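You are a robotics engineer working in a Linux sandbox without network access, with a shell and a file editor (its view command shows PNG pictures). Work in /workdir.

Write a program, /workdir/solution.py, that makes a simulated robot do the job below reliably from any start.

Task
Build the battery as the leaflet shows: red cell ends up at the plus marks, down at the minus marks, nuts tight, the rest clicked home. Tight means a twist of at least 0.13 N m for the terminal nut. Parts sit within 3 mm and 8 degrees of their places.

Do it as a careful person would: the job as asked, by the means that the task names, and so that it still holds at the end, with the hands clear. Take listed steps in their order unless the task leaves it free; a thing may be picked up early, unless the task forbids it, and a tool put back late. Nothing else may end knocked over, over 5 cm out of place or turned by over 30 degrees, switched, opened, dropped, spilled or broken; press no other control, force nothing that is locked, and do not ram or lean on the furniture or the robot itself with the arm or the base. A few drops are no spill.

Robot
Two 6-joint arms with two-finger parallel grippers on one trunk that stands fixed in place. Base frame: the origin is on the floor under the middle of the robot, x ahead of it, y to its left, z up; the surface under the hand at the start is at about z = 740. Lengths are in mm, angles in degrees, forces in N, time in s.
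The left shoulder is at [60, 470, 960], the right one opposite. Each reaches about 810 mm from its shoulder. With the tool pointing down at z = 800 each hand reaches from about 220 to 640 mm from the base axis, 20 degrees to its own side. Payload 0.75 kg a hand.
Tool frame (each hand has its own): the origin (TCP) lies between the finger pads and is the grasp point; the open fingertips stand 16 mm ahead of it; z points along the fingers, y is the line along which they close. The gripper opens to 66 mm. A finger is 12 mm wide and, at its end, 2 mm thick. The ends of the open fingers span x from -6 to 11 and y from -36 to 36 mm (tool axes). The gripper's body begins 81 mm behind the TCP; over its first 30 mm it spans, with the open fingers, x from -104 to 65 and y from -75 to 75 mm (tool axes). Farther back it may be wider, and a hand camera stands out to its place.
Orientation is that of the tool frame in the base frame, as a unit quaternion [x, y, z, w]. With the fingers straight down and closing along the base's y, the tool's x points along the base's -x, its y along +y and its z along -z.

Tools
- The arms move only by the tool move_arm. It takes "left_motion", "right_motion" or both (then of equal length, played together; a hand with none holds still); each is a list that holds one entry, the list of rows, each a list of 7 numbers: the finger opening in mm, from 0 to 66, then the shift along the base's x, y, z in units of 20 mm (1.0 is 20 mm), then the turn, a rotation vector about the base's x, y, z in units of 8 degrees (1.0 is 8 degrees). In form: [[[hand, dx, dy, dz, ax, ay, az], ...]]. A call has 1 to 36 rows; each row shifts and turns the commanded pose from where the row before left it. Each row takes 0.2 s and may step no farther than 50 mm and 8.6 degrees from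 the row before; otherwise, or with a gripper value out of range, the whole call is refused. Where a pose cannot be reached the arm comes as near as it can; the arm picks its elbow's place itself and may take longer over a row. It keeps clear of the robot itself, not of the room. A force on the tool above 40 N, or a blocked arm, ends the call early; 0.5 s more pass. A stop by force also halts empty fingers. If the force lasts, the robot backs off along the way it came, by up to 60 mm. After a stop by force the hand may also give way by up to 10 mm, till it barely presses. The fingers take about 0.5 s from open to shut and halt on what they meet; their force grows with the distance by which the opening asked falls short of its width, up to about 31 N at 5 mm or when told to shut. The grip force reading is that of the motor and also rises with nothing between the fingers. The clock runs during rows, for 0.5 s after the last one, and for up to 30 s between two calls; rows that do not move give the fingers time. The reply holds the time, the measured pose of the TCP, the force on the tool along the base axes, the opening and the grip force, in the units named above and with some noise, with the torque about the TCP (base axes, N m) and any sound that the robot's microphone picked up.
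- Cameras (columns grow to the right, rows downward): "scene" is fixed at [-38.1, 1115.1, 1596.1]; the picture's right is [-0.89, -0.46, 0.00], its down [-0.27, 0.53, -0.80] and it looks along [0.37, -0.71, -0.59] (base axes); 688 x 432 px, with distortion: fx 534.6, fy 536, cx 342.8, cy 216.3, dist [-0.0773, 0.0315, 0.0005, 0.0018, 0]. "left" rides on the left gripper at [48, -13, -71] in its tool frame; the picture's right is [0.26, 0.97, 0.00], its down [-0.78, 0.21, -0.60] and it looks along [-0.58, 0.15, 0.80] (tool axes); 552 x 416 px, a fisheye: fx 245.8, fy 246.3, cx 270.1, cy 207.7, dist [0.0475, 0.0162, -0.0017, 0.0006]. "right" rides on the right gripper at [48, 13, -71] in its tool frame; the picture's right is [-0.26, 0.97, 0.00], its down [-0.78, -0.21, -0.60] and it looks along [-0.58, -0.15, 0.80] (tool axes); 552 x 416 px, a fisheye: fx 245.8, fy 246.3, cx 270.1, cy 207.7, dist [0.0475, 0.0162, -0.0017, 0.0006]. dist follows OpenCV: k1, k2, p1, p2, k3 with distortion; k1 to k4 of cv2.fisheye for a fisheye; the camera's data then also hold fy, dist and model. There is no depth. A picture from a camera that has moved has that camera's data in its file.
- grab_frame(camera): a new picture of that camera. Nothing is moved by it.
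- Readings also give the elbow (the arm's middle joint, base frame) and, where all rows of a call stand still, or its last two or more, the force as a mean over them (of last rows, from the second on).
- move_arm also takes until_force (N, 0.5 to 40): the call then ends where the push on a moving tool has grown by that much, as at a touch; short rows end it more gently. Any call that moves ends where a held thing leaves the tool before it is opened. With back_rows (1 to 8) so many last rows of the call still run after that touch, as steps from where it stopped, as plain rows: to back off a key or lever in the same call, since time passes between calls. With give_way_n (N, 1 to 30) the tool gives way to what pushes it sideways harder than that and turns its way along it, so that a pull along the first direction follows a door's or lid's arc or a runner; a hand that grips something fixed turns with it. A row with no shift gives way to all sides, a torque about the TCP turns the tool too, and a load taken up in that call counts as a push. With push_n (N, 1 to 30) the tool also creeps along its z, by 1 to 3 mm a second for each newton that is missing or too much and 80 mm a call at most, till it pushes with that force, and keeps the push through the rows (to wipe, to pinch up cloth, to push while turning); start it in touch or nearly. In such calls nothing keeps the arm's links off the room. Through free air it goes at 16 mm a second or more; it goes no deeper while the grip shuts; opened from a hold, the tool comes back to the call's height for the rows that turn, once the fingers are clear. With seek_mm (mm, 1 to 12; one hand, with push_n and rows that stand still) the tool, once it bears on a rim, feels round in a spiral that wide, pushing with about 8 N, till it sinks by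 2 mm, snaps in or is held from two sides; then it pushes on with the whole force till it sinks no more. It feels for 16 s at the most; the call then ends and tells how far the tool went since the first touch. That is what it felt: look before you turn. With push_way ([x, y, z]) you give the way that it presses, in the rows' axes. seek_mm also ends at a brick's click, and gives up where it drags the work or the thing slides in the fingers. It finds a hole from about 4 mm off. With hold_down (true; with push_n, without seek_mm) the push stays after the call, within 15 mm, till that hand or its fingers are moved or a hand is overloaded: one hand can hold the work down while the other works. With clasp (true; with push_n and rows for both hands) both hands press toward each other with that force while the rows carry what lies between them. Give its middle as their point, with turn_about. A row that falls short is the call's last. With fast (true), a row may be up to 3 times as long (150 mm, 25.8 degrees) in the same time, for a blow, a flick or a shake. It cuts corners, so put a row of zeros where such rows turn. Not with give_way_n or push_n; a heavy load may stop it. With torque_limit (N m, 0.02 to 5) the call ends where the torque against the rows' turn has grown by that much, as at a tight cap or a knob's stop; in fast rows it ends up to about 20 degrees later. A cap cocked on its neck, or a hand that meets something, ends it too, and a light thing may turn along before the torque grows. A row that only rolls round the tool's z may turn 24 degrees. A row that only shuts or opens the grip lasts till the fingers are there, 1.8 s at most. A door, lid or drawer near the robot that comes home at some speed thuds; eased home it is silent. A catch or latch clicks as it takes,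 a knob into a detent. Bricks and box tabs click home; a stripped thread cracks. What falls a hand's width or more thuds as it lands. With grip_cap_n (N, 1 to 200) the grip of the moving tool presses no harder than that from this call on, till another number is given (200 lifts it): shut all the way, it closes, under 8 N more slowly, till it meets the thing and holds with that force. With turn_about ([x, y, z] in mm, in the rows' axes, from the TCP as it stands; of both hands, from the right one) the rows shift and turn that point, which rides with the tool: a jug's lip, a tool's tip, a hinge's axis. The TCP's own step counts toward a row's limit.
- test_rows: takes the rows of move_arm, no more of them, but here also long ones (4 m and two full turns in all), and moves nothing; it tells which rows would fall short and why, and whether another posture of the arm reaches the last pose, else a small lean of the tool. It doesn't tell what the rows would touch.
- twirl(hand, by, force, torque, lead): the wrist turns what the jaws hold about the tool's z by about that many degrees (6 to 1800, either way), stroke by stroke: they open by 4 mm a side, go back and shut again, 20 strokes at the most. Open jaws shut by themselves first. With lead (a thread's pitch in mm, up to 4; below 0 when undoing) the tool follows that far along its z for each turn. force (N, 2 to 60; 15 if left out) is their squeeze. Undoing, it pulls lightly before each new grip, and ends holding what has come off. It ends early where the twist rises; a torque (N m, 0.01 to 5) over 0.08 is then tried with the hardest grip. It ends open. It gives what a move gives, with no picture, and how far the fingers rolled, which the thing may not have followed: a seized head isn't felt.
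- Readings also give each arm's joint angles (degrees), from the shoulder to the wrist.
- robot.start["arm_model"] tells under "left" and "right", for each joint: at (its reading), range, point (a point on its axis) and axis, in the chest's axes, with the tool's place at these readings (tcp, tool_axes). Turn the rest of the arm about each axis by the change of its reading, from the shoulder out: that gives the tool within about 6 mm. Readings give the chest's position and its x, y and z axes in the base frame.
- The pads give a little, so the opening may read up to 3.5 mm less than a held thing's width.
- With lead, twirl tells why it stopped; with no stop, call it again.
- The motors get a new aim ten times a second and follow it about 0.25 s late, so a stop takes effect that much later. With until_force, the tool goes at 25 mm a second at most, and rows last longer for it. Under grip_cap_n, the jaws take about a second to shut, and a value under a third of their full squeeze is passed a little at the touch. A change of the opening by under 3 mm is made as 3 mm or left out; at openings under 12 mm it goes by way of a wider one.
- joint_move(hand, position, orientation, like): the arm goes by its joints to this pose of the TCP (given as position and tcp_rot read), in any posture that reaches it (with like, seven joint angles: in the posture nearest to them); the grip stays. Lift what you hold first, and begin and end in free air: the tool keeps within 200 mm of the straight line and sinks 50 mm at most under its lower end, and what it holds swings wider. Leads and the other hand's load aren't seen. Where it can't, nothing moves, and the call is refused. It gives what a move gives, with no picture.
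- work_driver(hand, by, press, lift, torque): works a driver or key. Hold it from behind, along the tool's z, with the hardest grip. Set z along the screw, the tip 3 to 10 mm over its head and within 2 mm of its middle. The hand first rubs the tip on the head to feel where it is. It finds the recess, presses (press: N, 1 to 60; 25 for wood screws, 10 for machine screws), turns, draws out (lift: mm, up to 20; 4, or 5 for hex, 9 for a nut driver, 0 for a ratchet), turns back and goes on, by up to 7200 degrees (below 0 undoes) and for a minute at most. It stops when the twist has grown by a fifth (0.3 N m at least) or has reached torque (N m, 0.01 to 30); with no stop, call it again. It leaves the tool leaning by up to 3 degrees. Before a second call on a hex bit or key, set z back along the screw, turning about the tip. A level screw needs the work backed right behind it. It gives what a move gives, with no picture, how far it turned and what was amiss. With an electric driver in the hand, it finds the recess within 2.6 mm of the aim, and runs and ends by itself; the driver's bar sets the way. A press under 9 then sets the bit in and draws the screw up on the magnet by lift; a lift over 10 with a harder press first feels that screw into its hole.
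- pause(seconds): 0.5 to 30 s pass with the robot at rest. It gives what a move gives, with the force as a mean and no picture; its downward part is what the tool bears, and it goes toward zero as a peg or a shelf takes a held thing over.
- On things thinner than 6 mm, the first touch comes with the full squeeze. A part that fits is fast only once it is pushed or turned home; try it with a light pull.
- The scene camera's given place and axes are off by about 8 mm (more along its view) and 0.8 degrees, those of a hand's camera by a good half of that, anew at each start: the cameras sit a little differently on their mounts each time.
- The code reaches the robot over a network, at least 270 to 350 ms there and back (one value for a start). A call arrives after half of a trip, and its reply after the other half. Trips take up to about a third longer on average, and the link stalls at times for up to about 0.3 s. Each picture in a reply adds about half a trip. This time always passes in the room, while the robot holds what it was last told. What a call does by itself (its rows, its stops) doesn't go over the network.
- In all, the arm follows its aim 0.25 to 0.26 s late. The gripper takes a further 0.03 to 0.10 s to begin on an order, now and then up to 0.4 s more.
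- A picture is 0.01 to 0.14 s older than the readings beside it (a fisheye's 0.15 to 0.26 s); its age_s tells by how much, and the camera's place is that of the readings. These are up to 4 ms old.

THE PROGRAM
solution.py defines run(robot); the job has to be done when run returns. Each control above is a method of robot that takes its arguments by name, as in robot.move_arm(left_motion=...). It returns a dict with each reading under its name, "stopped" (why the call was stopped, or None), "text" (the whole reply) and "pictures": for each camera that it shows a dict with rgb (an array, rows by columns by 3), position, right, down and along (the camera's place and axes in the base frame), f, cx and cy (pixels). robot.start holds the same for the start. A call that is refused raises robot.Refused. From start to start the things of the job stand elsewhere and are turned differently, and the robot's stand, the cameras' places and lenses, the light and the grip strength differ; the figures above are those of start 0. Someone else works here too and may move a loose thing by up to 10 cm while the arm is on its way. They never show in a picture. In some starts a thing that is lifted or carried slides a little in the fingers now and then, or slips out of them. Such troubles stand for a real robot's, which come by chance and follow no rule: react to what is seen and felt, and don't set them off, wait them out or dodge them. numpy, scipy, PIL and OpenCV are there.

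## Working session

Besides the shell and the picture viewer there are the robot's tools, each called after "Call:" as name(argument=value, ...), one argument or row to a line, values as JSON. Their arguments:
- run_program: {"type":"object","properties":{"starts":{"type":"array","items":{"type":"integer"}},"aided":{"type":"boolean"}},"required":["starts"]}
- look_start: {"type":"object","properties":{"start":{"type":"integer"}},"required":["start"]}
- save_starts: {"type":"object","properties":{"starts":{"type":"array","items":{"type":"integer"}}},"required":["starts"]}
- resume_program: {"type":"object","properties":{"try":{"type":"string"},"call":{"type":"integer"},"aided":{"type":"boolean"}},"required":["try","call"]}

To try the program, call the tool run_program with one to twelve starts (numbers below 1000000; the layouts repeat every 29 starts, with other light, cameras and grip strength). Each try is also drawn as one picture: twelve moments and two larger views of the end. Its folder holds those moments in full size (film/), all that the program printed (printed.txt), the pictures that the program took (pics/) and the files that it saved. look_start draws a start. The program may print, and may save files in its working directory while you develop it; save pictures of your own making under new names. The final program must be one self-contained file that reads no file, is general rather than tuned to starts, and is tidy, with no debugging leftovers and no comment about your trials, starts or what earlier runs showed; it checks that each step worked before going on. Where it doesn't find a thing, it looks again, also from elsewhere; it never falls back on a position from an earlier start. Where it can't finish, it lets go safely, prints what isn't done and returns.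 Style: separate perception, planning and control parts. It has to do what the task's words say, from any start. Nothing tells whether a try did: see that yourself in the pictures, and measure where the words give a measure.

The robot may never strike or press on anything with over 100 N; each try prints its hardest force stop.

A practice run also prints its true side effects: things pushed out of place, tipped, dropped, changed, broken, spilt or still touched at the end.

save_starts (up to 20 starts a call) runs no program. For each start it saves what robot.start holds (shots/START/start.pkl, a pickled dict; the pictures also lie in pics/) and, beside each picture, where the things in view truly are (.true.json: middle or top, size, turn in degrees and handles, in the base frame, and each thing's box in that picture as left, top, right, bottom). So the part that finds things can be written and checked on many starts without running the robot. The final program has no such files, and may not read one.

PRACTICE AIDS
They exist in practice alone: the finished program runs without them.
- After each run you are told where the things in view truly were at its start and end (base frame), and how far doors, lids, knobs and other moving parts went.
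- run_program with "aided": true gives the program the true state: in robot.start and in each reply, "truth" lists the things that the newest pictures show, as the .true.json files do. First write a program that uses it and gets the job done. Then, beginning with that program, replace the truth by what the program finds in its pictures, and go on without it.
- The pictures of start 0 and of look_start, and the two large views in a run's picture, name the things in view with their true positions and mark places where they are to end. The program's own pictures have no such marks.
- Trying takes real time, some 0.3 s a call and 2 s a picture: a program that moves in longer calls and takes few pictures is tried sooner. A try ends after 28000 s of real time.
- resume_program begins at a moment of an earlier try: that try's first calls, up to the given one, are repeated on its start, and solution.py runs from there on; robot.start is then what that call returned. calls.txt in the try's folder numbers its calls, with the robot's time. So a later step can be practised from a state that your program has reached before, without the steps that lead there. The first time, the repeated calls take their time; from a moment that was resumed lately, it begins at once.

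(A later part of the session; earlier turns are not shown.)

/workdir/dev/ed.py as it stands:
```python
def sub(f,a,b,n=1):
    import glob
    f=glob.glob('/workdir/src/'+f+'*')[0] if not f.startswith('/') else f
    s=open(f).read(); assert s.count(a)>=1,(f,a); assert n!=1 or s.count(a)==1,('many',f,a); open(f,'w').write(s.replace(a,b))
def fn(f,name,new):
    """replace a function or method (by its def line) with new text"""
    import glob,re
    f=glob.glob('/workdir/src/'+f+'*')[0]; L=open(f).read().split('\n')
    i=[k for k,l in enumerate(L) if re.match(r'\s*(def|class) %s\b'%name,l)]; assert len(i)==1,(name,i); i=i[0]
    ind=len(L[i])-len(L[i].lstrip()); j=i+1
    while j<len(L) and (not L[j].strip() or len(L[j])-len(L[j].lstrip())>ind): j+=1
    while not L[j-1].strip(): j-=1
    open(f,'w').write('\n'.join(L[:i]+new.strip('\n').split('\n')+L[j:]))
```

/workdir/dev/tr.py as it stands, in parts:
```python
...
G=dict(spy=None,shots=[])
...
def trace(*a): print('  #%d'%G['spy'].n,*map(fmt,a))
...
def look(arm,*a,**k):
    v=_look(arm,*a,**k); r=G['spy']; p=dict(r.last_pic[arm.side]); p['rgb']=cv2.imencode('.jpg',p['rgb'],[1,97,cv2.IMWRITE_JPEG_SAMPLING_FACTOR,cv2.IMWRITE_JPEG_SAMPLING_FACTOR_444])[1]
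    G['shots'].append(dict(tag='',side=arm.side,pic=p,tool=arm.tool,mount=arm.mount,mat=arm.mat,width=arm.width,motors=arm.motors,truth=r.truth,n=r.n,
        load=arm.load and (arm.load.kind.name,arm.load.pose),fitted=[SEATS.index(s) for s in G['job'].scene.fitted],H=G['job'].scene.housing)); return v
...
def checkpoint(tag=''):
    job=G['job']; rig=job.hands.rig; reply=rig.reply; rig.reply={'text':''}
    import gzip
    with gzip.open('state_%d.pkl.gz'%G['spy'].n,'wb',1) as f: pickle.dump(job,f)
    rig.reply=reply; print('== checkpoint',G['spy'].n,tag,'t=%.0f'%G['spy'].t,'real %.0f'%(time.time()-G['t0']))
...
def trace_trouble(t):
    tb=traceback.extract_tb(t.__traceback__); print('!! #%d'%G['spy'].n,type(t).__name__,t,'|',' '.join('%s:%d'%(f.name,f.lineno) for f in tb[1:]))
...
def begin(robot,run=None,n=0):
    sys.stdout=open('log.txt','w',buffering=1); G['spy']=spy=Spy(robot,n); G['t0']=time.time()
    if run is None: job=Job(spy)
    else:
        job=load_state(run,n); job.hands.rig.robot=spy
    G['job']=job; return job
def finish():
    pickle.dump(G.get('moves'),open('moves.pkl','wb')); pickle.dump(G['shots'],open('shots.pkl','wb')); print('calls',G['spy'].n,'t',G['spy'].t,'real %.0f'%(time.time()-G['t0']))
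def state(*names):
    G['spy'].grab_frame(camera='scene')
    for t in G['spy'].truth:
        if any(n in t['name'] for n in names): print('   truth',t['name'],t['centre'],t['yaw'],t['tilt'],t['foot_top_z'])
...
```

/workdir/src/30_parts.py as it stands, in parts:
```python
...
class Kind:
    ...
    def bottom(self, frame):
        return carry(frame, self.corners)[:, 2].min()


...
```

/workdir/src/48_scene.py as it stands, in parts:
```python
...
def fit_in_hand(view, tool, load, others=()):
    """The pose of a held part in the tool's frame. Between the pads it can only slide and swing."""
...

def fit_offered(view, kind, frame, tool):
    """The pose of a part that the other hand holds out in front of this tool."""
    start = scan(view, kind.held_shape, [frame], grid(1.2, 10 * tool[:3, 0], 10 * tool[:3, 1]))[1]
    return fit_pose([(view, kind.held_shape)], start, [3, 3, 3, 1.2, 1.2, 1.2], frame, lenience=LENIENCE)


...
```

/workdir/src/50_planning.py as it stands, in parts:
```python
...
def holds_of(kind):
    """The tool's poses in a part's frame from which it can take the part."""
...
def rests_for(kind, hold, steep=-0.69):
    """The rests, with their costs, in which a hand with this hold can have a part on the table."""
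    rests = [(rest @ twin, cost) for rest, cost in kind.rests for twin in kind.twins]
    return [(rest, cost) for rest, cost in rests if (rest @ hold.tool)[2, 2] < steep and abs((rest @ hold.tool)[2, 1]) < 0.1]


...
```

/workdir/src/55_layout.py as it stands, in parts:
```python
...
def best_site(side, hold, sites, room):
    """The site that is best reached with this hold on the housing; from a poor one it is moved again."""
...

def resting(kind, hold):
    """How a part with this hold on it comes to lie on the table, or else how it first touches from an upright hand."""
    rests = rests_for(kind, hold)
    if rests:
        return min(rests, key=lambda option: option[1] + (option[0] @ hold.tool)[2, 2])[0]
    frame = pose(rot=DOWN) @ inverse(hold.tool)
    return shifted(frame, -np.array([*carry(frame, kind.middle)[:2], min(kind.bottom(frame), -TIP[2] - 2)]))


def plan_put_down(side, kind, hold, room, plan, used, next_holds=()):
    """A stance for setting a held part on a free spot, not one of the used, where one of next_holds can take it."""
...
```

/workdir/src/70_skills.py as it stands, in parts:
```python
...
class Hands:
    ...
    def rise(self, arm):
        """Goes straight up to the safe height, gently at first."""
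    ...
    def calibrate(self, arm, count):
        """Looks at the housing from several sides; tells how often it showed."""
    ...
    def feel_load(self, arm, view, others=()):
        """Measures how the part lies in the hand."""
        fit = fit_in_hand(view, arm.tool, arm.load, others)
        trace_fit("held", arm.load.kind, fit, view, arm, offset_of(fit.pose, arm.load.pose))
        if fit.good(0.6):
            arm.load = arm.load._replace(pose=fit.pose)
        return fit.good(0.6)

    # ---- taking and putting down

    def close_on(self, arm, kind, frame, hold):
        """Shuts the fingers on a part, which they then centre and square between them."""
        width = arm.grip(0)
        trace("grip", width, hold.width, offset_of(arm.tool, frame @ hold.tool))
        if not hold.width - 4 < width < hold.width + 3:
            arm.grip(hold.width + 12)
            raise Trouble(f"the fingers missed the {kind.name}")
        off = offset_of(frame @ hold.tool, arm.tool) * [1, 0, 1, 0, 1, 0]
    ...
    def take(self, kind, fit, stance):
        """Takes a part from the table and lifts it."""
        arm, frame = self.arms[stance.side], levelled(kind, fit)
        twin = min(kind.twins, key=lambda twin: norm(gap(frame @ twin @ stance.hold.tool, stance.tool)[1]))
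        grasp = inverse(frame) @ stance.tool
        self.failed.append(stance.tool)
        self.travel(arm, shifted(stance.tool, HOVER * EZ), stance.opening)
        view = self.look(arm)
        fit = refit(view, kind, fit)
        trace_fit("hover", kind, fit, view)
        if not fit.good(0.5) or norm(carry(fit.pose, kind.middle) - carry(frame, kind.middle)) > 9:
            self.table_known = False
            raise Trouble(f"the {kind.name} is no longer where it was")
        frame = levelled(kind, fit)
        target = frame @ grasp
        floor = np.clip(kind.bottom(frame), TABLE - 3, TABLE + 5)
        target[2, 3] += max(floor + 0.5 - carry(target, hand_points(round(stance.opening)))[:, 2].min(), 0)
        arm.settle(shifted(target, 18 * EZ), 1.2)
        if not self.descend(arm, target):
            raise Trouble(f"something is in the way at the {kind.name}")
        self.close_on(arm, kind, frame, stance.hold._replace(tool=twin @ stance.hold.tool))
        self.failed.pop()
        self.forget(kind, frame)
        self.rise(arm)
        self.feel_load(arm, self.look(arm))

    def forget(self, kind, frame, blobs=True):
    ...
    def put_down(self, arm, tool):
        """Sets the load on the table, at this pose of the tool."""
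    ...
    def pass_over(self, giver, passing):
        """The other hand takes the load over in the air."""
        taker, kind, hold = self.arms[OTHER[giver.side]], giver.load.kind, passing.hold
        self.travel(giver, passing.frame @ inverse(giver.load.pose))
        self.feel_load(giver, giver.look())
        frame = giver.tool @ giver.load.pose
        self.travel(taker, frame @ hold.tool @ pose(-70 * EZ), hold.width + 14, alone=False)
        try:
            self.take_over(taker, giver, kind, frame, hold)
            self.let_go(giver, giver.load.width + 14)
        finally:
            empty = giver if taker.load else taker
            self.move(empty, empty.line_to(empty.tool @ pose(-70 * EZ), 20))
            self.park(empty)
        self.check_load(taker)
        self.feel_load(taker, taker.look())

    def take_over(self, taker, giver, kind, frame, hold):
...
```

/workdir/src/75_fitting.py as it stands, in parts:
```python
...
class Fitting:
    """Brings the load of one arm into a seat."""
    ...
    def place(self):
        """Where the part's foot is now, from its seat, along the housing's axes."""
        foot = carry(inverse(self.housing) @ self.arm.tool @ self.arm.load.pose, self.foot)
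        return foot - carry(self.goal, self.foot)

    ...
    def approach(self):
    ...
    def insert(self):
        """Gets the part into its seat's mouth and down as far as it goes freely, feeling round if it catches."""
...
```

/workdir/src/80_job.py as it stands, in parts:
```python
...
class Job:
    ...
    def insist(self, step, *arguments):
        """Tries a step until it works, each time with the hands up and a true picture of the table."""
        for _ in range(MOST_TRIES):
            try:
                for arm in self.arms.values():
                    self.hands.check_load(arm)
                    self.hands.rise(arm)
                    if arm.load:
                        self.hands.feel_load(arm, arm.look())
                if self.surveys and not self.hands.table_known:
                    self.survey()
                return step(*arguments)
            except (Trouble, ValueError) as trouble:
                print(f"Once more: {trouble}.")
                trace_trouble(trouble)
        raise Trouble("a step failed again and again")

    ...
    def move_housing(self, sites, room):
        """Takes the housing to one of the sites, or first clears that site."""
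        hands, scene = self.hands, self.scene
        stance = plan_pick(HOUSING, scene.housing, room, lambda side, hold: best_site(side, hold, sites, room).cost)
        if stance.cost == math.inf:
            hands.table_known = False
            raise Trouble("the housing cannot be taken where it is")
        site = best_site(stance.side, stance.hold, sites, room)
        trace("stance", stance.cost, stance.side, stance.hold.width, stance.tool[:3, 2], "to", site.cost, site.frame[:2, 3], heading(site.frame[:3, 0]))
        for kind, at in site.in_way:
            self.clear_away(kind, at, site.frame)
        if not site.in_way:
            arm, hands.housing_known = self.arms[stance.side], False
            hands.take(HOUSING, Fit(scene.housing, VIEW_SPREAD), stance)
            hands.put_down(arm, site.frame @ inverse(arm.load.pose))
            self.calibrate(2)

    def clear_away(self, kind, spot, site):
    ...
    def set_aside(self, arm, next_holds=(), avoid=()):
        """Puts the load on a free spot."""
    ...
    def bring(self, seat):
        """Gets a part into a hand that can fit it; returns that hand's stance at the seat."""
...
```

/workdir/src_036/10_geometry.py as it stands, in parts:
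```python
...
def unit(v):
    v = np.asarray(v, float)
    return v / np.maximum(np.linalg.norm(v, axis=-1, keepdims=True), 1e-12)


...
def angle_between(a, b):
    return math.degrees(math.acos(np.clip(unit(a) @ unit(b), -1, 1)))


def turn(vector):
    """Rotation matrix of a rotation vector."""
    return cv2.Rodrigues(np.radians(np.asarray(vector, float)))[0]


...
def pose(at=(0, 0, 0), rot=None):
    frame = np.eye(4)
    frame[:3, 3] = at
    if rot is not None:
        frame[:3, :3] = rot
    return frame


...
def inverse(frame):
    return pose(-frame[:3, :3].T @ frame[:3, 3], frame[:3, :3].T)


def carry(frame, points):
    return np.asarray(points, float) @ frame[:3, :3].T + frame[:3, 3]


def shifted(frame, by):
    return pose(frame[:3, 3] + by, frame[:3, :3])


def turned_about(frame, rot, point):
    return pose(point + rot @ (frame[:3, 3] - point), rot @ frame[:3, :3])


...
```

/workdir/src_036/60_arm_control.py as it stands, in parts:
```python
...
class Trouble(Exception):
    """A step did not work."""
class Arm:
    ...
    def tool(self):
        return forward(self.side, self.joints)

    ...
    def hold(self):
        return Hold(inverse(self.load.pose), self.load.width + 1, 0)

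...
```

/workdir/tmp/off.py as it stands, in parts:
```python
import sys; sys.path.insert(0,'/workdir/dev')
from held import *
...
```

```bash
cd /workdir/dev; cat > /tmp/e6.py <<'E'
import sys; sys.path.insert(0,'/workdir/dev')
from ed import *
sub('48_','''def fit_offered(''','''def nut_way_up(view, tool, load):
    """The held nut as it is thought to lie, or upside down if it looks so; its collar adds edges to the picture."""
    flipped = load._replace(pose=turned_about(load.pose, turn(EY * 180), carry(load.pose, 9 * EZ)))
    fits = [fit_in_hand(view, tool, option) for option in (load, flipped)]
    return flipped if fits[1].merit + 0.007 * fits[1].found > fits[0].merit + 0.007 * fits[0].found else load


def fit_offered(''')
sub('70_','''    # ---- taking and putting down
''','''    def check_hold(self, arm):
        """Has a first look at a part that has just been taken."""
        view = self.look(arm)
        if arm.load.kind is NUT and abs(arm.load.pose[2, 2]) > 0.7:
            arm.load = nut_way_up(view, arm.tool, arm.load)
        self.feel_load(arm, view)

    # ---- taking and putting down
''')
sub('70_','''        self.feel_load(arm, self.look(arm))
''','''        self.check_hold(arm)
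''')
sub('70_','''        self.feel_load(taker, taker.look())
''','''        self.check_hold(taker)
''')
sub('80_','''                        self.hands.feel_load(arm, arm.look())''','''                        self.hands.check_hold(arm)''')
E
python3 /tmp/e6.py; cat > x_board.py <<'E'
from tr import *
def go(robot):
    job=begin(robot)
    try:
        job.insist(job.get_ready); job.insist(job.place_housing); checkpoint('placed'); state('housing')
        seat=SEATS[15]; hands=job.hands
        for k in range(5):
          try:
            stance=job.bring(seat); trace('hold',stance.hold.width,stance.tool[:3,2])
            f=Fitting(hands,seat,stance); arm=f.arm
            f.approach(); n=G['spy'].n; f.insert()
            trace('TRIAL',f.place(),'calls',G['spy'].n-n,'clicks',hands.rig.clicks); state('housing','board')
            if hands.rig.clicks: break
          except Trouble as t: trace_trouble(t)
          for arm in job.arms.values(): hands.rise(arm)
        print('RESULT')
    except Exception: traceback.print_exc(file=sys.stdout); print('RESULT crash')
    finally: finish()
E
tail -12 ../runs/037_start7/log.txt | cut -c1-200; grep -B3 -A3 "^!! #87" ../runs/037_start11/log.txt | cut -c1-260
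```

```text
Traceback (most recent call last):
  File "/workdir/dev/x_board.py", line 11, in go
    f.approach(); f.aim(f.top,2.0); f.aim(seat.travel+2,0.8); f.measure()
                                    ~~~~~^^^^^^^^^^^^^^^^^^^
  File "/workdir/src/75_fitting.py", line 78, in aim
    self.measure()
    ~~~~~~~~~~~~^^
  File "/workdir/src/75_fitting.py", line 67, in measure
    raise Trouble("the housing is no longer where it was")
lib.Trouble: the housing is no longer where it was
RESULT crash
calls 207 t 423.4 real 380
** #87 moved battery housing [315. -31. 864.] -49.0 2
   #87 move_arm 196.8 ['right hand out of reach, approached as far as the arm can: row 30 (row 30: joint 2 at its end (1 is at the sho']
Once more: the right hand was stopped.
!! #87 Trouble the right hand was stopped | place_housing:121 move_housing:137 put_down:224 travel:54 move:36
  #90 held housing s33 sup 0.88 22 [310.0 -30.1 906.7] err [-3.0 -3.1 2.7] tilt 6/4 yaw 0.1 [-1.0 -0.0 -0.9 -0.0 2.0 0.3]
  #90 aside 1.6 [-1.0 -0.0 0.0 316.4 0.0 1.0 -0.0 -455.5 0.0 0.0 -1.0 862.5 0.0 0.0 0.0 1.0]
** #92 moved battery housing [ 350. -449.  867.] 0.0 61
```

```bash
cd /workdir/dev; cat > /tmp/e7.py <<'E'
import sys; sys.path.insert(0,'/workdir/dev')
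from ed import *
fn('55_','resting','''
def resting(kind, hold):
    """How a part with this hold on it is best set on the table: flat if the hand can lean so far, else aslant."""
    rests = [option for option in rests_for(kind, hold) if option[1] < math.inf]
    rests = rests or [(rest, 0) for rest, cost in rests_for(kind, hold, 1.1) if cost < math.inf] or kind.rests
    rest = min(rests, key=lambda option: option[1] + (option[0] @ hold.tool)[2, 2])[0]
    fingers = (rest @ hold.tool)[:3, 2]
    rest = pose(rot=turn(unit(np.cross(fingers, -EZ)) * max(angle_between(fingers, -EZ) - 46.5, 0))) @ rest
    return shifted(rest, -np.array([*carry(rest, kind.middle)[:2], kind.bottom(rest)]))
''')
sub('80_','''            hands.put_down(arm, site.frame @ inverse(arm.load.pose))
            self.calibrate(2)
''','''            site = best_site(arm.side, arm.hold, [site for site in sites if not site.in_way], room)
            if site.cost == math.inf:
                raise Trouble("the housing has swung in the fingers")
            hands.put_down(arm, site.frame @ inverse(arm.load.pose))
            self.calibrate(2)
''')
sub('80_','''            if arm.load:
                self.set_aside(arm)
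        for _ in range(6):''','''            if arm.load:
                self.set_aside(arm)
                self.calibrate(1)
        for _ in range(6):''')
E
python3 /tmp/e7.py; python3 -c "
from lib import *
for k in (HOUSING,)+LOOSE_KINDS:
    print(k.name,[round(angle_between((resting(k,h)@h.tool)[:3,2],-EZ)) for h in holds_of(k)][:26])
"
```

```text
housing [20, 10, 0, 10, 10, 20, 20, 30, 30, 40, 46, 46, 10, 0, 10, 10, 20, 20, 30, 30, 40, 40, 46, 46, 46, 30]
cell [0, 15, 30, 45, 30, 15, 0, 15, 30, 45, 30, 15, 0, 0, 15, 30, 45, 30, 15, 0, 15, 30, 45, 30, 15, 0]
spacer [46, 46, 40, 30, 20, 10, 0, 10, 20, 30, 40, 46, 46, 46, 46, 40, 30, 20, 10, 0, 10, 20, 30, 40, 46, 46]
disc [46, 40, 30, 20, 10, 0, 10, 20, 30, 40, 46]
nut [0, 15, 30, 45, 30, 15, 0, 15, 30, 45, 30, 15, 0, 15, 30, 45, 30, 15, 0, 15, 30, 45, 30, 15]
cover [46, 46, 40, 30, 20, 10, 0, 10, 20, 30, 40, 46, 46, 46, 40, 30, 20, 10, 0, 10, 20, 30, 40, 46, 46, 46]
fuse [45, 30, 15, 0, 15, 30, 45, 46, 46, 46, 46, 46, 45, 30, 15, 0, 15, 30, 45, 40, 46, 46, 40]
board [46, 46, 40, 30, 20, 10, 0, 10, 20, 30, 40, 46, 46, 46, 46, 46, 45, 30, 15, 0, 15, 30, 45, 30, 15, 0]
cap [46, 46, 40, 30, 20, 10, 0, 10, 20, 30, 40, 46, 46, 46, 46, 40, 30, 20, 10, 0, 10, 20, 30, 40, 46, 46]
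```

Call:
run_program(
  starts=[11,13,16,18,21,23,27,1],
  aided=true,
)

```text
start 11: the program ran to its end; ended at 343 s after 167 calls; force stops 0; side effects: cp board is still touched; picture: runs/038_start11/film.png
truly, at the start (base frame, mm): battery housing middle [562.0, 14.0, 786.0], turned 88.0 degrees; battery cell middle [326.0, 294.0, 775.0], turned -28.0 degrees; battery cell middle [294.0, 170.0, 775.0], turned 78.0 degrees; battery cell middle [444.0, 250.0, 779.0], turned -90.0 degrees; battery cell middle [325.0, 83.0, 775.0], turned 17.0 degrees; battery cell middle [496.0, 350.0, 779.0], turned -90.0 degrees; battery cell middle [496.0, 300.0, 779.0], turned -90.0 degrees; battery cell middle [496.0, 250.0, 779.0], turned -90.0 degrees; battery cell middle [531.0, 181.0, 775.0], turned -88.0 degrees; cell spacer middle [449.0, 474.0, 746.0], turned -142.0 degrees; copper contact disc middle [350.0, -14.0, 746.0], turned 30.0 degrees; copper contact disc middle [623.0, -359.0, 746.0], turned 62.0 degrees; terminal nut middle [352.0, -191.0, 747.0], turned -163.0 degrees; terminal nut middle [401.0, -218.0, 747.0], turned -3.0 degrees; battery cover middle [592.0, -179.0, 755.0], turned -104.0 degrees; balance board middle [500.0, -307.0, 762.0], turned -90.0 degrees
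truly, at the end (base frame, mm): battery housing middle [285.0, -44.0, 786.0], turned -79.0 degrees; battery cell middle [326.0, 294.0, 775.0], turned -28.0 degrees; battery cell middle [294.0, 170.0, 775.0], turned 78.0 degrees; battery cell middle [444.0, 250.0, 779.0], turned -90.0 degrees; battery cell middle [325.0, 83.0, 775.0], turned 17.0 degrees; battery cell middle [496.0, 350.0, 779.0], turned -90.0 degrees; battery cell middle [496.0, 300.0, 779.0], turned -90.0 degrees; battery cell middle [496.0, 250.0, 779.0], turned -90.0 degrees; battery cell middle [531.0, 181.0, 775.0], turned -88.0 degrees; cell spacer middle [449.0, 474.0, 746.0], turned -142.0 degrees; copper contact disc middle [350.0, -14.0, 746.0], turned 30.0 degrees; copper contact disc middle [623.0, -359.0, 746.0], turned 62.0 degrees; terminal nut middle [352.0, -191.0, 747.0], turned -163.0 degrees; terminal nut middle [401.0, -218.0, 747.0], turned -3.0 degrees; battery cover middle [592.0, -179.0, 755.0], turned -104.0 degrees; balance board middle [297.0, -96.0, 885.0], turned -79.0 degrees

start 13: the program ran to its end; ended at 405 s after 203 calls; force stops 0; side effects: cp board is still touched; picture: runs/038_start13/film.png
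truly, at the start (base frame, mm): battery housing middle [487.0, 151.0, 786.0], turned -15.0 degrees; battery cell middle [260.0, 407.0, 775.0], turned -127.0 degrees; battery cell middle [336.0, 426.0, 775.0], turned -75.0 degrees; battery cell middle [354.0, 383.0, 775.0], turned 25.0 degrees; battery cell middle [341.0, 207.0, 775.0], turned 156.0 degrees; battery cell middle [455.0, 518.0, 775.0], turned -70.0 degrees; battery cell middle [496.0, 400.0, 779.0], turned -90.0 degrees; battery cell middle [496.0, 350.0, 779.0], turned -90.0 degrees; battery cell middle [485.0, 244.0, 775.0], turned 91.0 degrees; cell spacer middle [603.0, 419.0, 758.0], turned 129.0 degrees; copper contact disc middle [686.0, -263.0, 746.0], turned 156.0 degrees; copper contact disc middle [597.0, 52.0, 746.0], turned 113.0 degrees; terminal nut middle [361.0, -29.0, 747.0], turned -62.0 degrees; terminal nut middle [393.0, -74.0, 747.0], turned 52.0 degrees; battery cover middle [427.0, -308.0, 755.0], turned 174.0 degrees; balance board middle [535.0, -176.0, 762.0], turned -80.0 degrees
truly, at the end (base frame, mm): battery housing middle [315.0, -15.0, 786.0], turned -44.0 degrees; battery cell middle [260.0, 407.0, 775.0], turned -127.0 degrees; battery cell middle [336.0, 426.0, 775.0], turned -75.0 degrees; battery cell middle [354.0, 383.0, 775.0], turned 25.0 degrees; battery cell middle [455.0, 518.0, 775.0], turned -70.0 degrees; battery cell middle [496.0, 400.0, 779.0], turned -90.0 degrees; battery cell middle [496.0, 350.0, 779.0], turned -90.0 degrees; battery cell middle [485.0, 244.0, 775.0], turned 91.0 degrees; cell spacer middle [603.0, 419.0, 758.0], turned 129.0 degrees; copper contact disc middle [686.0, -263.0, 746.0], turned 156.0 degrees; copper contact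 disc middle [597.0, 52.0, 746.0], turned 113.0 degrees; terminal nut middle [477.0, -463.0, 747.0], turned -124.0 degrees; terminal nut middle [472.0, -408.0, 747.0], turned 4.0 degrees; battery cover middle [427.0, -308.0, 755.0], turned 174.0 degrees; balance board middle [357.0, -56.0, 875.0], turned -44.0 degrees; blade fuse middle [254.0, -98.0, 744.0], turned 169.0 degrees

start 16: the program ran to its end; ended at 380 s after 200 calls; force stops 0; side effects: cp board is still touched; picture: runs/038_start16/film.png
truly, at the start (base frame, mm): battery housing middle [567.0, 33.0, 786.0], turned -47.0 degrees; battery cell middle [408.0, 406.0, 775.0], turned -172.0 degrees; battery cell middle [290.0, 313.0, 775.0], turned 70.0 degrees; battery cell middle [341.0, 195.0, 775.0], turned 140.0 degrees; battery cell middle [371.0, 138.0, 775.0], turned 165.0 degrees; battery cell middle [460.0, 414.0, 775.0], turned 132.0 degrees; battery cell middle [496.0, 300.0, 779.0], turned -90.0 degrees; battery cell middle [496.0, 250.0, 779.0], turned -90.0 degrees; battery cell middle [426.0, 140.0, 775.0], turned -83.0 degrees; cell spacer middle [604.0, 339.0, 755.0], turned 22.0 degrees; copper contact disc middle [380.0, 17.0, 746.0], turned 42.0 degrees; copper contact disc middle [636.0, -379.0, 746.0], turned -6.0 degrees; terminal nut middle [387.0, -66.0, 747.0], turned -167.0 degrees; terminal nut middle [354.0, -194.0, 747.0], turned 127.0 degrees; battery cover middle [636.0, -220.0, 755.0], turned -87.0 degrees; balance board middle [544.0, -230.0, 762.0], turned -86.0 degrees
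truly, at the end (base frame, mm): battery housing middle [279.0, -23.0, 786.0], turned -80.0 degrees; battery cell middle [408.0, 406.0, 775.0], turned -172.0 degrees; battery cell middle [290.0, 313.0, 775.0], turned 70.0 degrees; battery cell middle [341.0, 195.0, 775.0], turned 140.0 degrees; battery cell middle [371.0, 138.0, 775.0], turned 165.0 degrees; battery cell middle [460.0, 414.0, 775.0], turned 132.0 degrees; battery cell middle [496.0, 300.0, 779.0], turned -90.0 degrees; battery cell middle [496.0, 250.0, 779.0], turned -90.0 degrees; battery cell middle [426.0, 140.0, 775.0], turned -83.0 degrees; cell spacer middle [604.0, 339.0, 755.0], turned 22.0 degrees; copper contact disc middle [380.0, 17.0, 746.0], turned 42.0 degrees; copper contact disc middle [636.0, -379.0, 746.0], turned -6.0 degrees; terminal nut middle [387.0, -66.0, 747.0], turned -167.0 degrees; terminal nut middle [354.0, -194.0, 747.0], turned 127.0 degrees; battery cover middle [636.0, -220.0, 755.0], turned -87.0 degrees; balance board middle [288.0, -79.0, 878.0], turned -80.0 degrees

start 18: the program ran to its end; ended at 329 s after 176 calls; force stops 0; side effects: cp board is still touched; picture: runs/038_start18/film.png
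truly, at the start (base frame, mm): battery housing middle [525.0, 92.0, 786.0], turned -157.0 degrees; battery cell middle [310.0, 407.0, 775.0], turned 79.0 degrees; battery cell middle [482.0, 406.0, 779.0], turned -97.0 degrees; battery cell middle [528.0, 237.0, 775.0], turned 91.0 degrees; battery cell middle [378.0, 117.0, 775.0], turned -104.0 degrees; battery cell middle [540.0, 450.0, 779.0], turned -97.0 degrees; battery cell middle [534.0, 400.0, 779.0], turned -97.0 degrees; battery cell middle [528.0, 350.0, 779.0], turned -97.0 degrees; battery cell middle [522.0, 301.0, 779.0], turned -97.0 degrees; cell spacer middle [668.0, 250.0, 753.0], turned 95.0 degrees; copper contact disc middle [515.0, -132.0, 759.0], turned -45.0 degrees; copper contact disc middle [604.0, -333.0, 746.0], turned -23.0 degrees; terminal nut middle [453.0, -86.0, 747.0], turned -160.0 degrees; terminal nut middle [397.0, -143.0, 747.0], turned 13.0 degrees; battery cover middle [687.0, -190.0, 755.0], turned -178.0 degrees; balance board middle [549.0, -194.0, 762.0], turned -89.0 degrees
truly, at the end (base frame, mm): battery housing middle [313.0, -17.0, 786.0], turned -43.0 degrees; battery cell middle [310.0, 407.0, 775.0], turned 79.0 degrees; battery cell middle [482.0, 406.0, 779.0], turned -97.0 degrees; battery cell middle [528.0, 237.0, 775.0], turned 91.0 degrees; battery cell middle [378.0, 117.0, 775.0], turned -104.0 degrees; battery cell middle [540.0, 450.0, 779.0], turned -97.0 degrees; battery cell middle [534.0, 400.0, 779.0], turned -97.0 degrees; battery cell middle [528.0, 350.0, 779.0], turned -97.0 degrees; battery cell middle [522.0, 301.0, 779.0], turned -97.0 degrees; cell spacer middle [668.0, 250.0, 753.0], turned 95.0 degrees; copper contact disc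 middle [514.0, -133.0, 759.0], turned -45.0 degrees; copper contact disc middle [604.0, -333.0, 746.0], turned -23.0 degrees; terminal nut middle [453.0, -86.0, 747.0], turned -160.0 degrees; terminal nut middle [397.0, -143.0, 747.0], turned 13.0 degrees; battery cover middle [687.0, -190.0, 755.0], turned -178.0 degrees; balance board middle [357.0, -54.0, 885.0], turned -44.0 degrees

start 21: the program ran to its end; ended at 395 s after 195 calls; force stops 0; side effects: cp board is still touched; picture: runs/038_start21/film.png
truly, at the start (base frame, mm): battery housing middle [570.0, -20.0, 786.0], turned 133.0 degrees; battery cell middle [427.0, 376.0, 775.0], turned 45.0 degrees; battery cell middle [444.0, 250.0, 779.0], turned -90.0 degrees; battery cell middle [350.0, 245.0, 775.0], turned 115.0 degrees; battery cell middle [380.0, 109.0, 775.0], turned 107.0 degrees; battery cell middle [691.0, 327.0, 775.0], turned -30.0 degrees; battery cell middle [496.0, 250.0, 779.0], turned -90.0 degrees; battery cell middle [496.0, 200.0, 779.0], turned -90.0 degrees; battery cell middle [582.0, 117.0, 775.0], turned 123.0 degrees; cell spacer middle [341.0, 1.0, 746.0], turned -123.0 degrees; copper contact disc middle [468.0, -459.0, 746.0], turned 172.0 degrees; copper contact disc middle [582.0, -197.0, 746.0], turned -71.0 degrees; terminal nut middle [407.0, -119.0, 747.0], turned 157.0 degrees; terminal nut middle [470.0, -147.0, 747.0], turned -30.0 degrees; battery cover middle [733.0, -428.0, 755.0], turned 51.0 degrees; balance board middle [500.0, -357.0, 762.0], turned -90.0 degrees
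truly, at the end (base frame, mm): battery housing middle [299.0, -37.0, 786.0], turned -84.0 degrees; battery cell middle [444.0, 250.0, 779.0], turned -90.0 degrees; battery cell middle [350.0, 245.0, 775.0], turned 115.0 degrees; battery cell middle [380.0, 109.0, 775.0], turned 107.0 degrees; battery cell middle [691.0, 327.0, 775.0], turned -30.0 degrees; battery cell middle [496.0, 250.0, 779.0], turned -90.0 degrees; battery cell middle [582.0, 117.0, 775.0], turned 123.0 degrees; cell spacer middle [378.0, -501.0, 746.0], turned -101.0 degrees; copper contact disc middle [468.0, -459.0, 746.0], turned 172.0 degrees; copper contact disc middle [582.0, -197.0, 746.0], turned -71.0 degrees; terminal nut middle [407.0, -119.0, 747.0], turned 157.0 degrees; terminal nut middle [470.0, -147.0, 747.0], turned -30.0 degrees; battery cover middle [733.0, -428.0, 755.0], turned 51.0 degrees; balance board middle [306.0, -93.0, 875.0], turned -83.0 degrees; blade fuse middle [276.0, -273.0, 744.0], turned 4.0 degrees; socket cap middle [476.0, -530.0, 748.0], turned 179.0 degrees

start 23: the program ran to its end; ended at 404 s after 204 calls; force stops 0; side effects: cp board is still touched; picture: runs/038_start23/film.png
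truly, at the start (base frame, mm): battery housing middle [555.0, -2.0, 786.0], turned -173.0 degrees; battery cell middle [460.0, 430.0, 775.0], turned 93.0 degrees; battery cell middle [287.0, 232.0, 775.0], turned -91.0 degrees; battery cell middle [297.0, 191.0, 775.0], turned 69.0 degrees; battery cell middle [439.0, 82.0, 775.0], turned 63.0 degrees; battery cell middle [496.0, 350.0, 779.0], turned -90.0 degrees; battery cell middle [496.0, 300.0, 779.0], turned -90.0 degrees; battery cell middle [496.0, 250.0, 779.0], turned -90.0 degrees; battery cell middle [369.0, 72.0, 775.0], turned -97.0 degrees; cell spacer middle [591.0, 223.0, 758.0], turned 104.0 degrees; copper contact disc middle [406.0, -377.0, 746.0], turned 165.0 degrees; copper contact disc middle [341.0, -66.0, 746.0], turned -153.0 degrees; terminal nut middle [371.0, -245.0, 747.0], turned 23.0 degrees; terminal nut middle [452.0, -256.0, 761.0], turned -178.0 degrees; battery cover middle [679.0, -253.0, 755.0], turned 138.0 degrees; balance board middle [507.0, -282.0, 762.0], turned -92.0 degrees
truly, at the end (base frame, mm): battery housing middle [315.0, -33.0, 786.0], turned -62.0 degrees; battery cell middle [460.0, 430.0, 775.0], turned 93.0 degrees; battery cell middle [287.0, 232.0, 775.0], turned -91.0 degrees; battery cell middle [297.0, 191.0, 775.0], turned 69.0 degrees; battery cell middle [439.0, 82.0, 775.0], turned 63.0 degrees; battery cell middle [496.0, 350.0, 779.0], turned -90.0 degrees; battery cell middle [496.0, 300.0, 779.0], turned -90.0 degrees; battery cell middle [496.0, 250.0, 779.0], turned -90.0 degrees; battery cell middle [369.0, 72.0, 775.0], turned -97.0 degrees; cell spacer middle [591.0, 223.0, 758.0], turned 104.0 degrees; copper contact disc middle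 [406.0, -377.0, 746.0], turned 165.0 degrees; copper contact disc middle [484.0, -467.0, 746.0], turned 88.0 degrees; terminal nut middle [371.0, -245.0, 747.0], turned 23.0 degrees; terminal nut middle [450.0, -256.0, 761.0], turned -179.0 degrees; battery cover middle [679.0, -253.0, 755.0], turned 138.0 degrees; balance board middle [346.0, -78.0, 889.0], turned -63.0 degrees

start 27: the program ran to its end; ended at 394 s after 205 calls; force stops 0; side effects: cp board is still touched; picture: runs/038_start27/film.png
truly, at the start (base frame, mm): battery housing middle [595.0, 161.0, 786.0], turned -131.0 degrees; battery cell middle [342.0, 448.0, 775.0], turned -135.0 degrees; battery cell middle [307.0, 300.0, 775.0], turned -172.0 degrees; battery cell middle [444.0, 350.0, 779.0], turned -90.0 degrees; battery cell middle [373.0, 294.0, 775.0], turned -164.0 degrees; battery cell middle [650.0, 344.0, 775.0], turned -83.0 degrees; battery cell middle [496.0, 400.0, 779.0], turned -90.0 degrees; battery cell middle [496.0, 350.0, 779.0], turned -90.0 degrees; battery cell middle [496.0, 300.0, 779.0], turned -90.0 degrees; cell spacer middle [406.0, 71.0, 746.0], turned -92.0 degrees; copper contact disc middle [428.0, 212.0, 746.0], turned -70.0 degrees; copper contact disc middle [634.0, -193.0, 746.0], turned -105.0 degrees; terminal nut middle [403.0, -47.0, 747.0], turned -151.0 degrees; terminal nut middle [379.0, -110.0, 747.0], turned 51.0 degrees; battery cover middle [653.0, -70.0, 755.0], turned 97.0 degrees; balance board middle [512.0, -197.0, 762.0], turned -94.0 degrees
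truly, at the end (base frame, mm): battery housing middle [290.0, -32.0, 786.0], turned -81.0 degrees; battery cell middle [342.0, 448.0, 775.0], turned -135.0 degrees; battery cell middle [307.0, 300.0, 775.0], turned -172.0 degrees; battery cell middle [444.0, 350.0, 779.0], turned -90.0 degrees; battery cell middle [373.0, 294.0, 775.0], turned -164.0 degrees; battery cell middle [650.0, 344.0, 775.0], turned -83.0 degrees; battery cell middle [496.0, 400.0, 779.0], turned -90.0 degrees; battery cell middle [496.0, 350.0, 779.0], turned -90.0 degrees; battery cell middle [496.0, 300.0, 779.0], turned -90.0 degrees; cell spacer middle [406.0, 71.0, 746.0], turned -92.0 degrees; copper contact disc middle [428.0, 212.0, 746.0], turned -70.0 degrees; copper contact disc middle [634.0, -193.0, 746.0], turned -105.0 degrees; terminal nut middle [403.0, -47.0, 747.0], turned -151.0 degrees; terminal nut middle [379.0, -110.0, 747.0], turned 51.0 degrees; battery cover middle [653.0, -70.0, 755.0], turned 97.0 degrees; balance board middle [300.0, -87.0, 876.0], turned -81.0 degrees

start 1: the program ran to its end; ended at 409 s after 199 calls; force stops 0; side effects: cp board is still touched; picture: runs/038_start1/film.png
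truly, at the start (base frame, mm): battery housing middle [603.0, 107.0, 786.0], turned 166.0 degrees; battery cell middle [384.0, 372.0, 775.0], turned 158.0 degrees; battery cell middle [402.0, 317.0, 775.0], turned 171.0 degrees; battery cell middle [431.0, 192.0, 775.0], turned 84.0 degrees; battery cell middle [512.0, 208.0, 775.0], turned -25.0 degrees; battery cell middle [713.0, 290.0, 775.0], turned -20.0 degrees; battery cell middle [554.0, 369.0, 779.0], turned -90.0 degrees; battery cell middle [554.0, 319.0, 779.0], turned -90.0 degrees; battery cell middle [613.0, 203.0, 775.0], turned 36.0 degrees; cell spacer middle [401.0, 39.0, 746.0], turned 133.0 degrees; copper contact disc middle [711.0, -344.0, 746.0], turned -127.0 degrees; copper contact disc middle [512.0, -15.0, 746.0], turned 142.0 degrees; terminal nut middle [414.0, -90.0, 747.0], turned 159.0 degrees; terminal nut middle [434.0, -138.0, 747.0], turned -30.0 degrees; battery cover middle [655.0, -87.0, 755.0], turned 54.0 degrees; balance board middle [550.0, -257.0, 762.0], turned -90.0 degrees
truly, at the end (base frame, mm): battery housing middle [278.0, -38.0, 786.0], turned -82.0 degrees; battery cell middle [384.0, 372.0, 775.0], turned 158.0 degrees; battery cell middle [402.0, 317.0, 775.0], turned 171.0 degrees; battery cell middle [431.0, 192.0, 775.0], turned 84.0 degrees; battery cell middle [512.0, 208.0, 775.0], turned -25.0 degrees; battery cell middle [713.0, 290.0, 775.0], turned -20.0 degrees; battery cell middle [554.0, 369.0, 779.0], turned -90.0 degrees; battery cell middle [554.0, 319.0, 779.0], turned -90.0 degrees; battery cell middle [613.0, 203.0, 775.0], turned 36.0 degrees; cell spacer middle [401.0, 39.0, 746.0], turned 133.0 degrees; copper contact disc middle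 [711.0, -344.0, 746.0], turned -127.0 degrees; copper contact disc middle [512.0, -15.0, 746.0], turned 142.0 degrees; terminal nut middle [414.0, -90.0, 747.0], turned 159.0 degrees; terminal nut middle [434.0, -138.0, 747.0], turned -30.0 degrees; battery cover middle [655.0, -87.0, 755.0], turned 54.0 degrees; balance board middle [286.0, -95.0, 876.0], turned -82.0 degrees
```

```bash
cd /workdir; ls; wc -l src/*.py; for d in runs/038_start*; do echo "== $d"; grep -h "^!!\|RESULT\|TRIAL\|sought" $d/log.txt | cut -c1-220; done
```

```text
dev
pics
runs
shots
solution.py
src
src_036
start0
tmp
    15 src/00_head.py
   156 src/10_geometry.py
    93 src/15_arm.py
   394 src/20_vision.py
    71 src/25_hand.py
   193 src/30_parts.py
    55 src/40_calibration.py
   101 src/45_survey.py
   127 src/48_scene.py
   289 src/50_planning.py
   119 src/55_layout.py
   205 src/60_arm_control.py
   324 src/70_skills.py
   154 src/75_fitting.py
   100 src/77_screwing.py
   278 src/80_job.py
  2674 total
== runs/038_start1
  #133 TRIAL [0.1 0.2 0.3] calls 7 clicks 0
  #148 sought [-1.1 -6.6 0.7] None
!! #149 Trouble the housing is no longer where it was | insert:136 is_caught:118 measure:67
  #159 TRIAL [-0.6 0.2 1.1] calls 5 clicks 0
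  #179 TRIAL [-0.8 0.9 1.8] calls 15 clicks 0
  #197 TRIAL [-0.7 0.3 1.3] calls 13 clicks 0
RESULT
== runs/038_start11
  #105 TRIAL [-0.9 -0.2 1.0] calls 7 clicks 0
  #118 sought [0.1 -1.3 1.4] stopped in row 2 (right hand): it sank and bears again, or is held from two sides; the commanded pose is now the measured one
  #119 TRIAL [-0.3 -0.7 1.7] calls 9 clicks 0
  #134 sought [3.6 0.4 2.7] stopped in row 2 (right hand): it sank and bears again, or is held from two sides; the commanded pose is now the measured one
  #135 TRIAL [0.1 -0.4 3.6] calls 10 clicks 0
  #149 TRIAL [-1.1 -0.1 1.0] calls 8 clicks 0
  #163 sought [-3.5 -0.5 1.8] stopped in row 2 (right hand): it sank and bears again, or is held from two sides; the commanded pose is now the measured one
  #164 TRIAL [-0.6 -0.3 1.8] calls 10 clicks 0
RESULT
== runs/038_start13
  #150 TRIAL [0.5 -0.5 0.8] calls 12 clicks 0
  #165 TRIAL [-0.5 0.5 0.6] calls 10 clicks 0
  #175 TRIAL [-0.1 0.2 0.8] calls 5 clicks 0
!! #181 Trouble the housing is no longer where it was | insert:131 aim:78 measure:67
  #201 TRIAL [-0.4 0.3 0.7] calls 15 clicks 0
RESULT
== runs/038_start16
  #108 sought [0.6 -0.6 1.2] stopped in row 2 (right hand): it sank and bears again, or is held from two sides; the commanded pose is now the measured one
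  #109 TRIAL [-0.4 -0.4 1.5] calls 9 clicks 0
  #127 sought [0.5 -0.1 1.8] stopped in row 2 (right hand): it sank and bears again, or is held from two sides; the commanded pose is now the measured one
  #128 TRIAL [-0.7 0.3 1.4] calls 13 clicks 0
  #160 TRIAL [-0.0 0.5 1.1] calls 26 clicks 0
  #177 TRIAL [-0.0 -0.3 0.9] calls 12 clicks 0
  #198 TRIAL [-0.4 -0.4 1.1] calls 16 clicks 0
RESULT
== runs/038_start18
  #119 sought [0.5 -6.1 1.4] stopped in row 2 (right hand): it sank and bears again, or is held from two sides; the commanded pose is now the measured one
  #120 TRIAL [-0.3 -1.8 1.3] calls 16 clicks 0
  #130 TRIAL [-0.1 -1.3 1.3] calls 4 clicks 0
  #143 TRIAL [-0.2 0.7 1.1] calls 7 clicks 0
  #159 TRIAL [0.1 1.4 1.4] calls 11 clicks 0
  #172 sought [-0.1 -3.5 2.0] stopped in row 2 (right hand): it sank and bears again, or is held from two sides; the commanded pose is now the measured one
  #173 TRIAL [0.0 -0.5 2.1] calls 9 clicks 0
RESULT
== runs/038_start21
  #145 TRIAL [0.1 0.2 1.4] calls 6 clicks 0
  #156 TRIAL [-0.1 -0.2 0.8] calls 6 clicks 0
  #169 sought [-0.0 -0.3 0.8] stopped in row 2 (right hand): it sank and bears again, or is held from two sides; the commanded pose is now the measured one
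  #170 TRIAL [-0.5 -0.2 1.3] calls 9 clicks 0
  #182 TRIAL [-0.4 -0.3 0.9] calls 6 clicks 0
  #193 TRIAL [-0.3 -0.6 0.9] calls 6 clicks 0
RESULT
== runs/038_start23
  #137 TRIAL [-0.2 0.8 1.0] calls 10 clicks 0
  #149 sought [-0.4 0.1 1.2] stopped in row 2 (right hand): it sank and bears again, or is held from two sides; the commanded pose is now the measured one
  #150 TRIAL [-0.4 0.4 1.1] calls 8 clicks 0
  #165 TRIAL [-0.1 -0.4 1.0] calls 9 clicks 0
  #179 TRIAL [0.1 1.1 1.2] calls 9 clicks 0
  #200 sought [0.3 0.1 1.2] stopped in row 2 (right hand): it sank and bears again, or is held from two sides; the commanded pose is now the measured one
  #201 TRIAL [-0.1 0.8 1.2] calls 17 clicks 0
RESULT
== runs/038_start27
  #118 TRIAL [1.0 -0.7 0.8] calls 16 clicks 0
  #140 sought [-0.2 -0.6 0.4] stopped in row 2 (right hand): it sank and bears again, or is held from two sides; the commanded pose is now the measured one
  #141 TRIAL [-0.5 0.5 0.4] calls 18 clicks 0
  #152 TRIAL [-0.7 -0.1 0.5] calls 5 clicks 0
  #164 sought [0.3 -0.4 16.0] None
  #180 sought [-2.2 1.4 1.0] stopped in row 2 (right hand): it sank and bears again, or is held from two sides; the commanded pose is now the measured one
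  #181 TRIAL [-0.1 0.2 1.9] calls 24 clicks 0
  #203 TRIAL [-0.6 0.6 1.2] calls 16 clicks 0
RESULT
```

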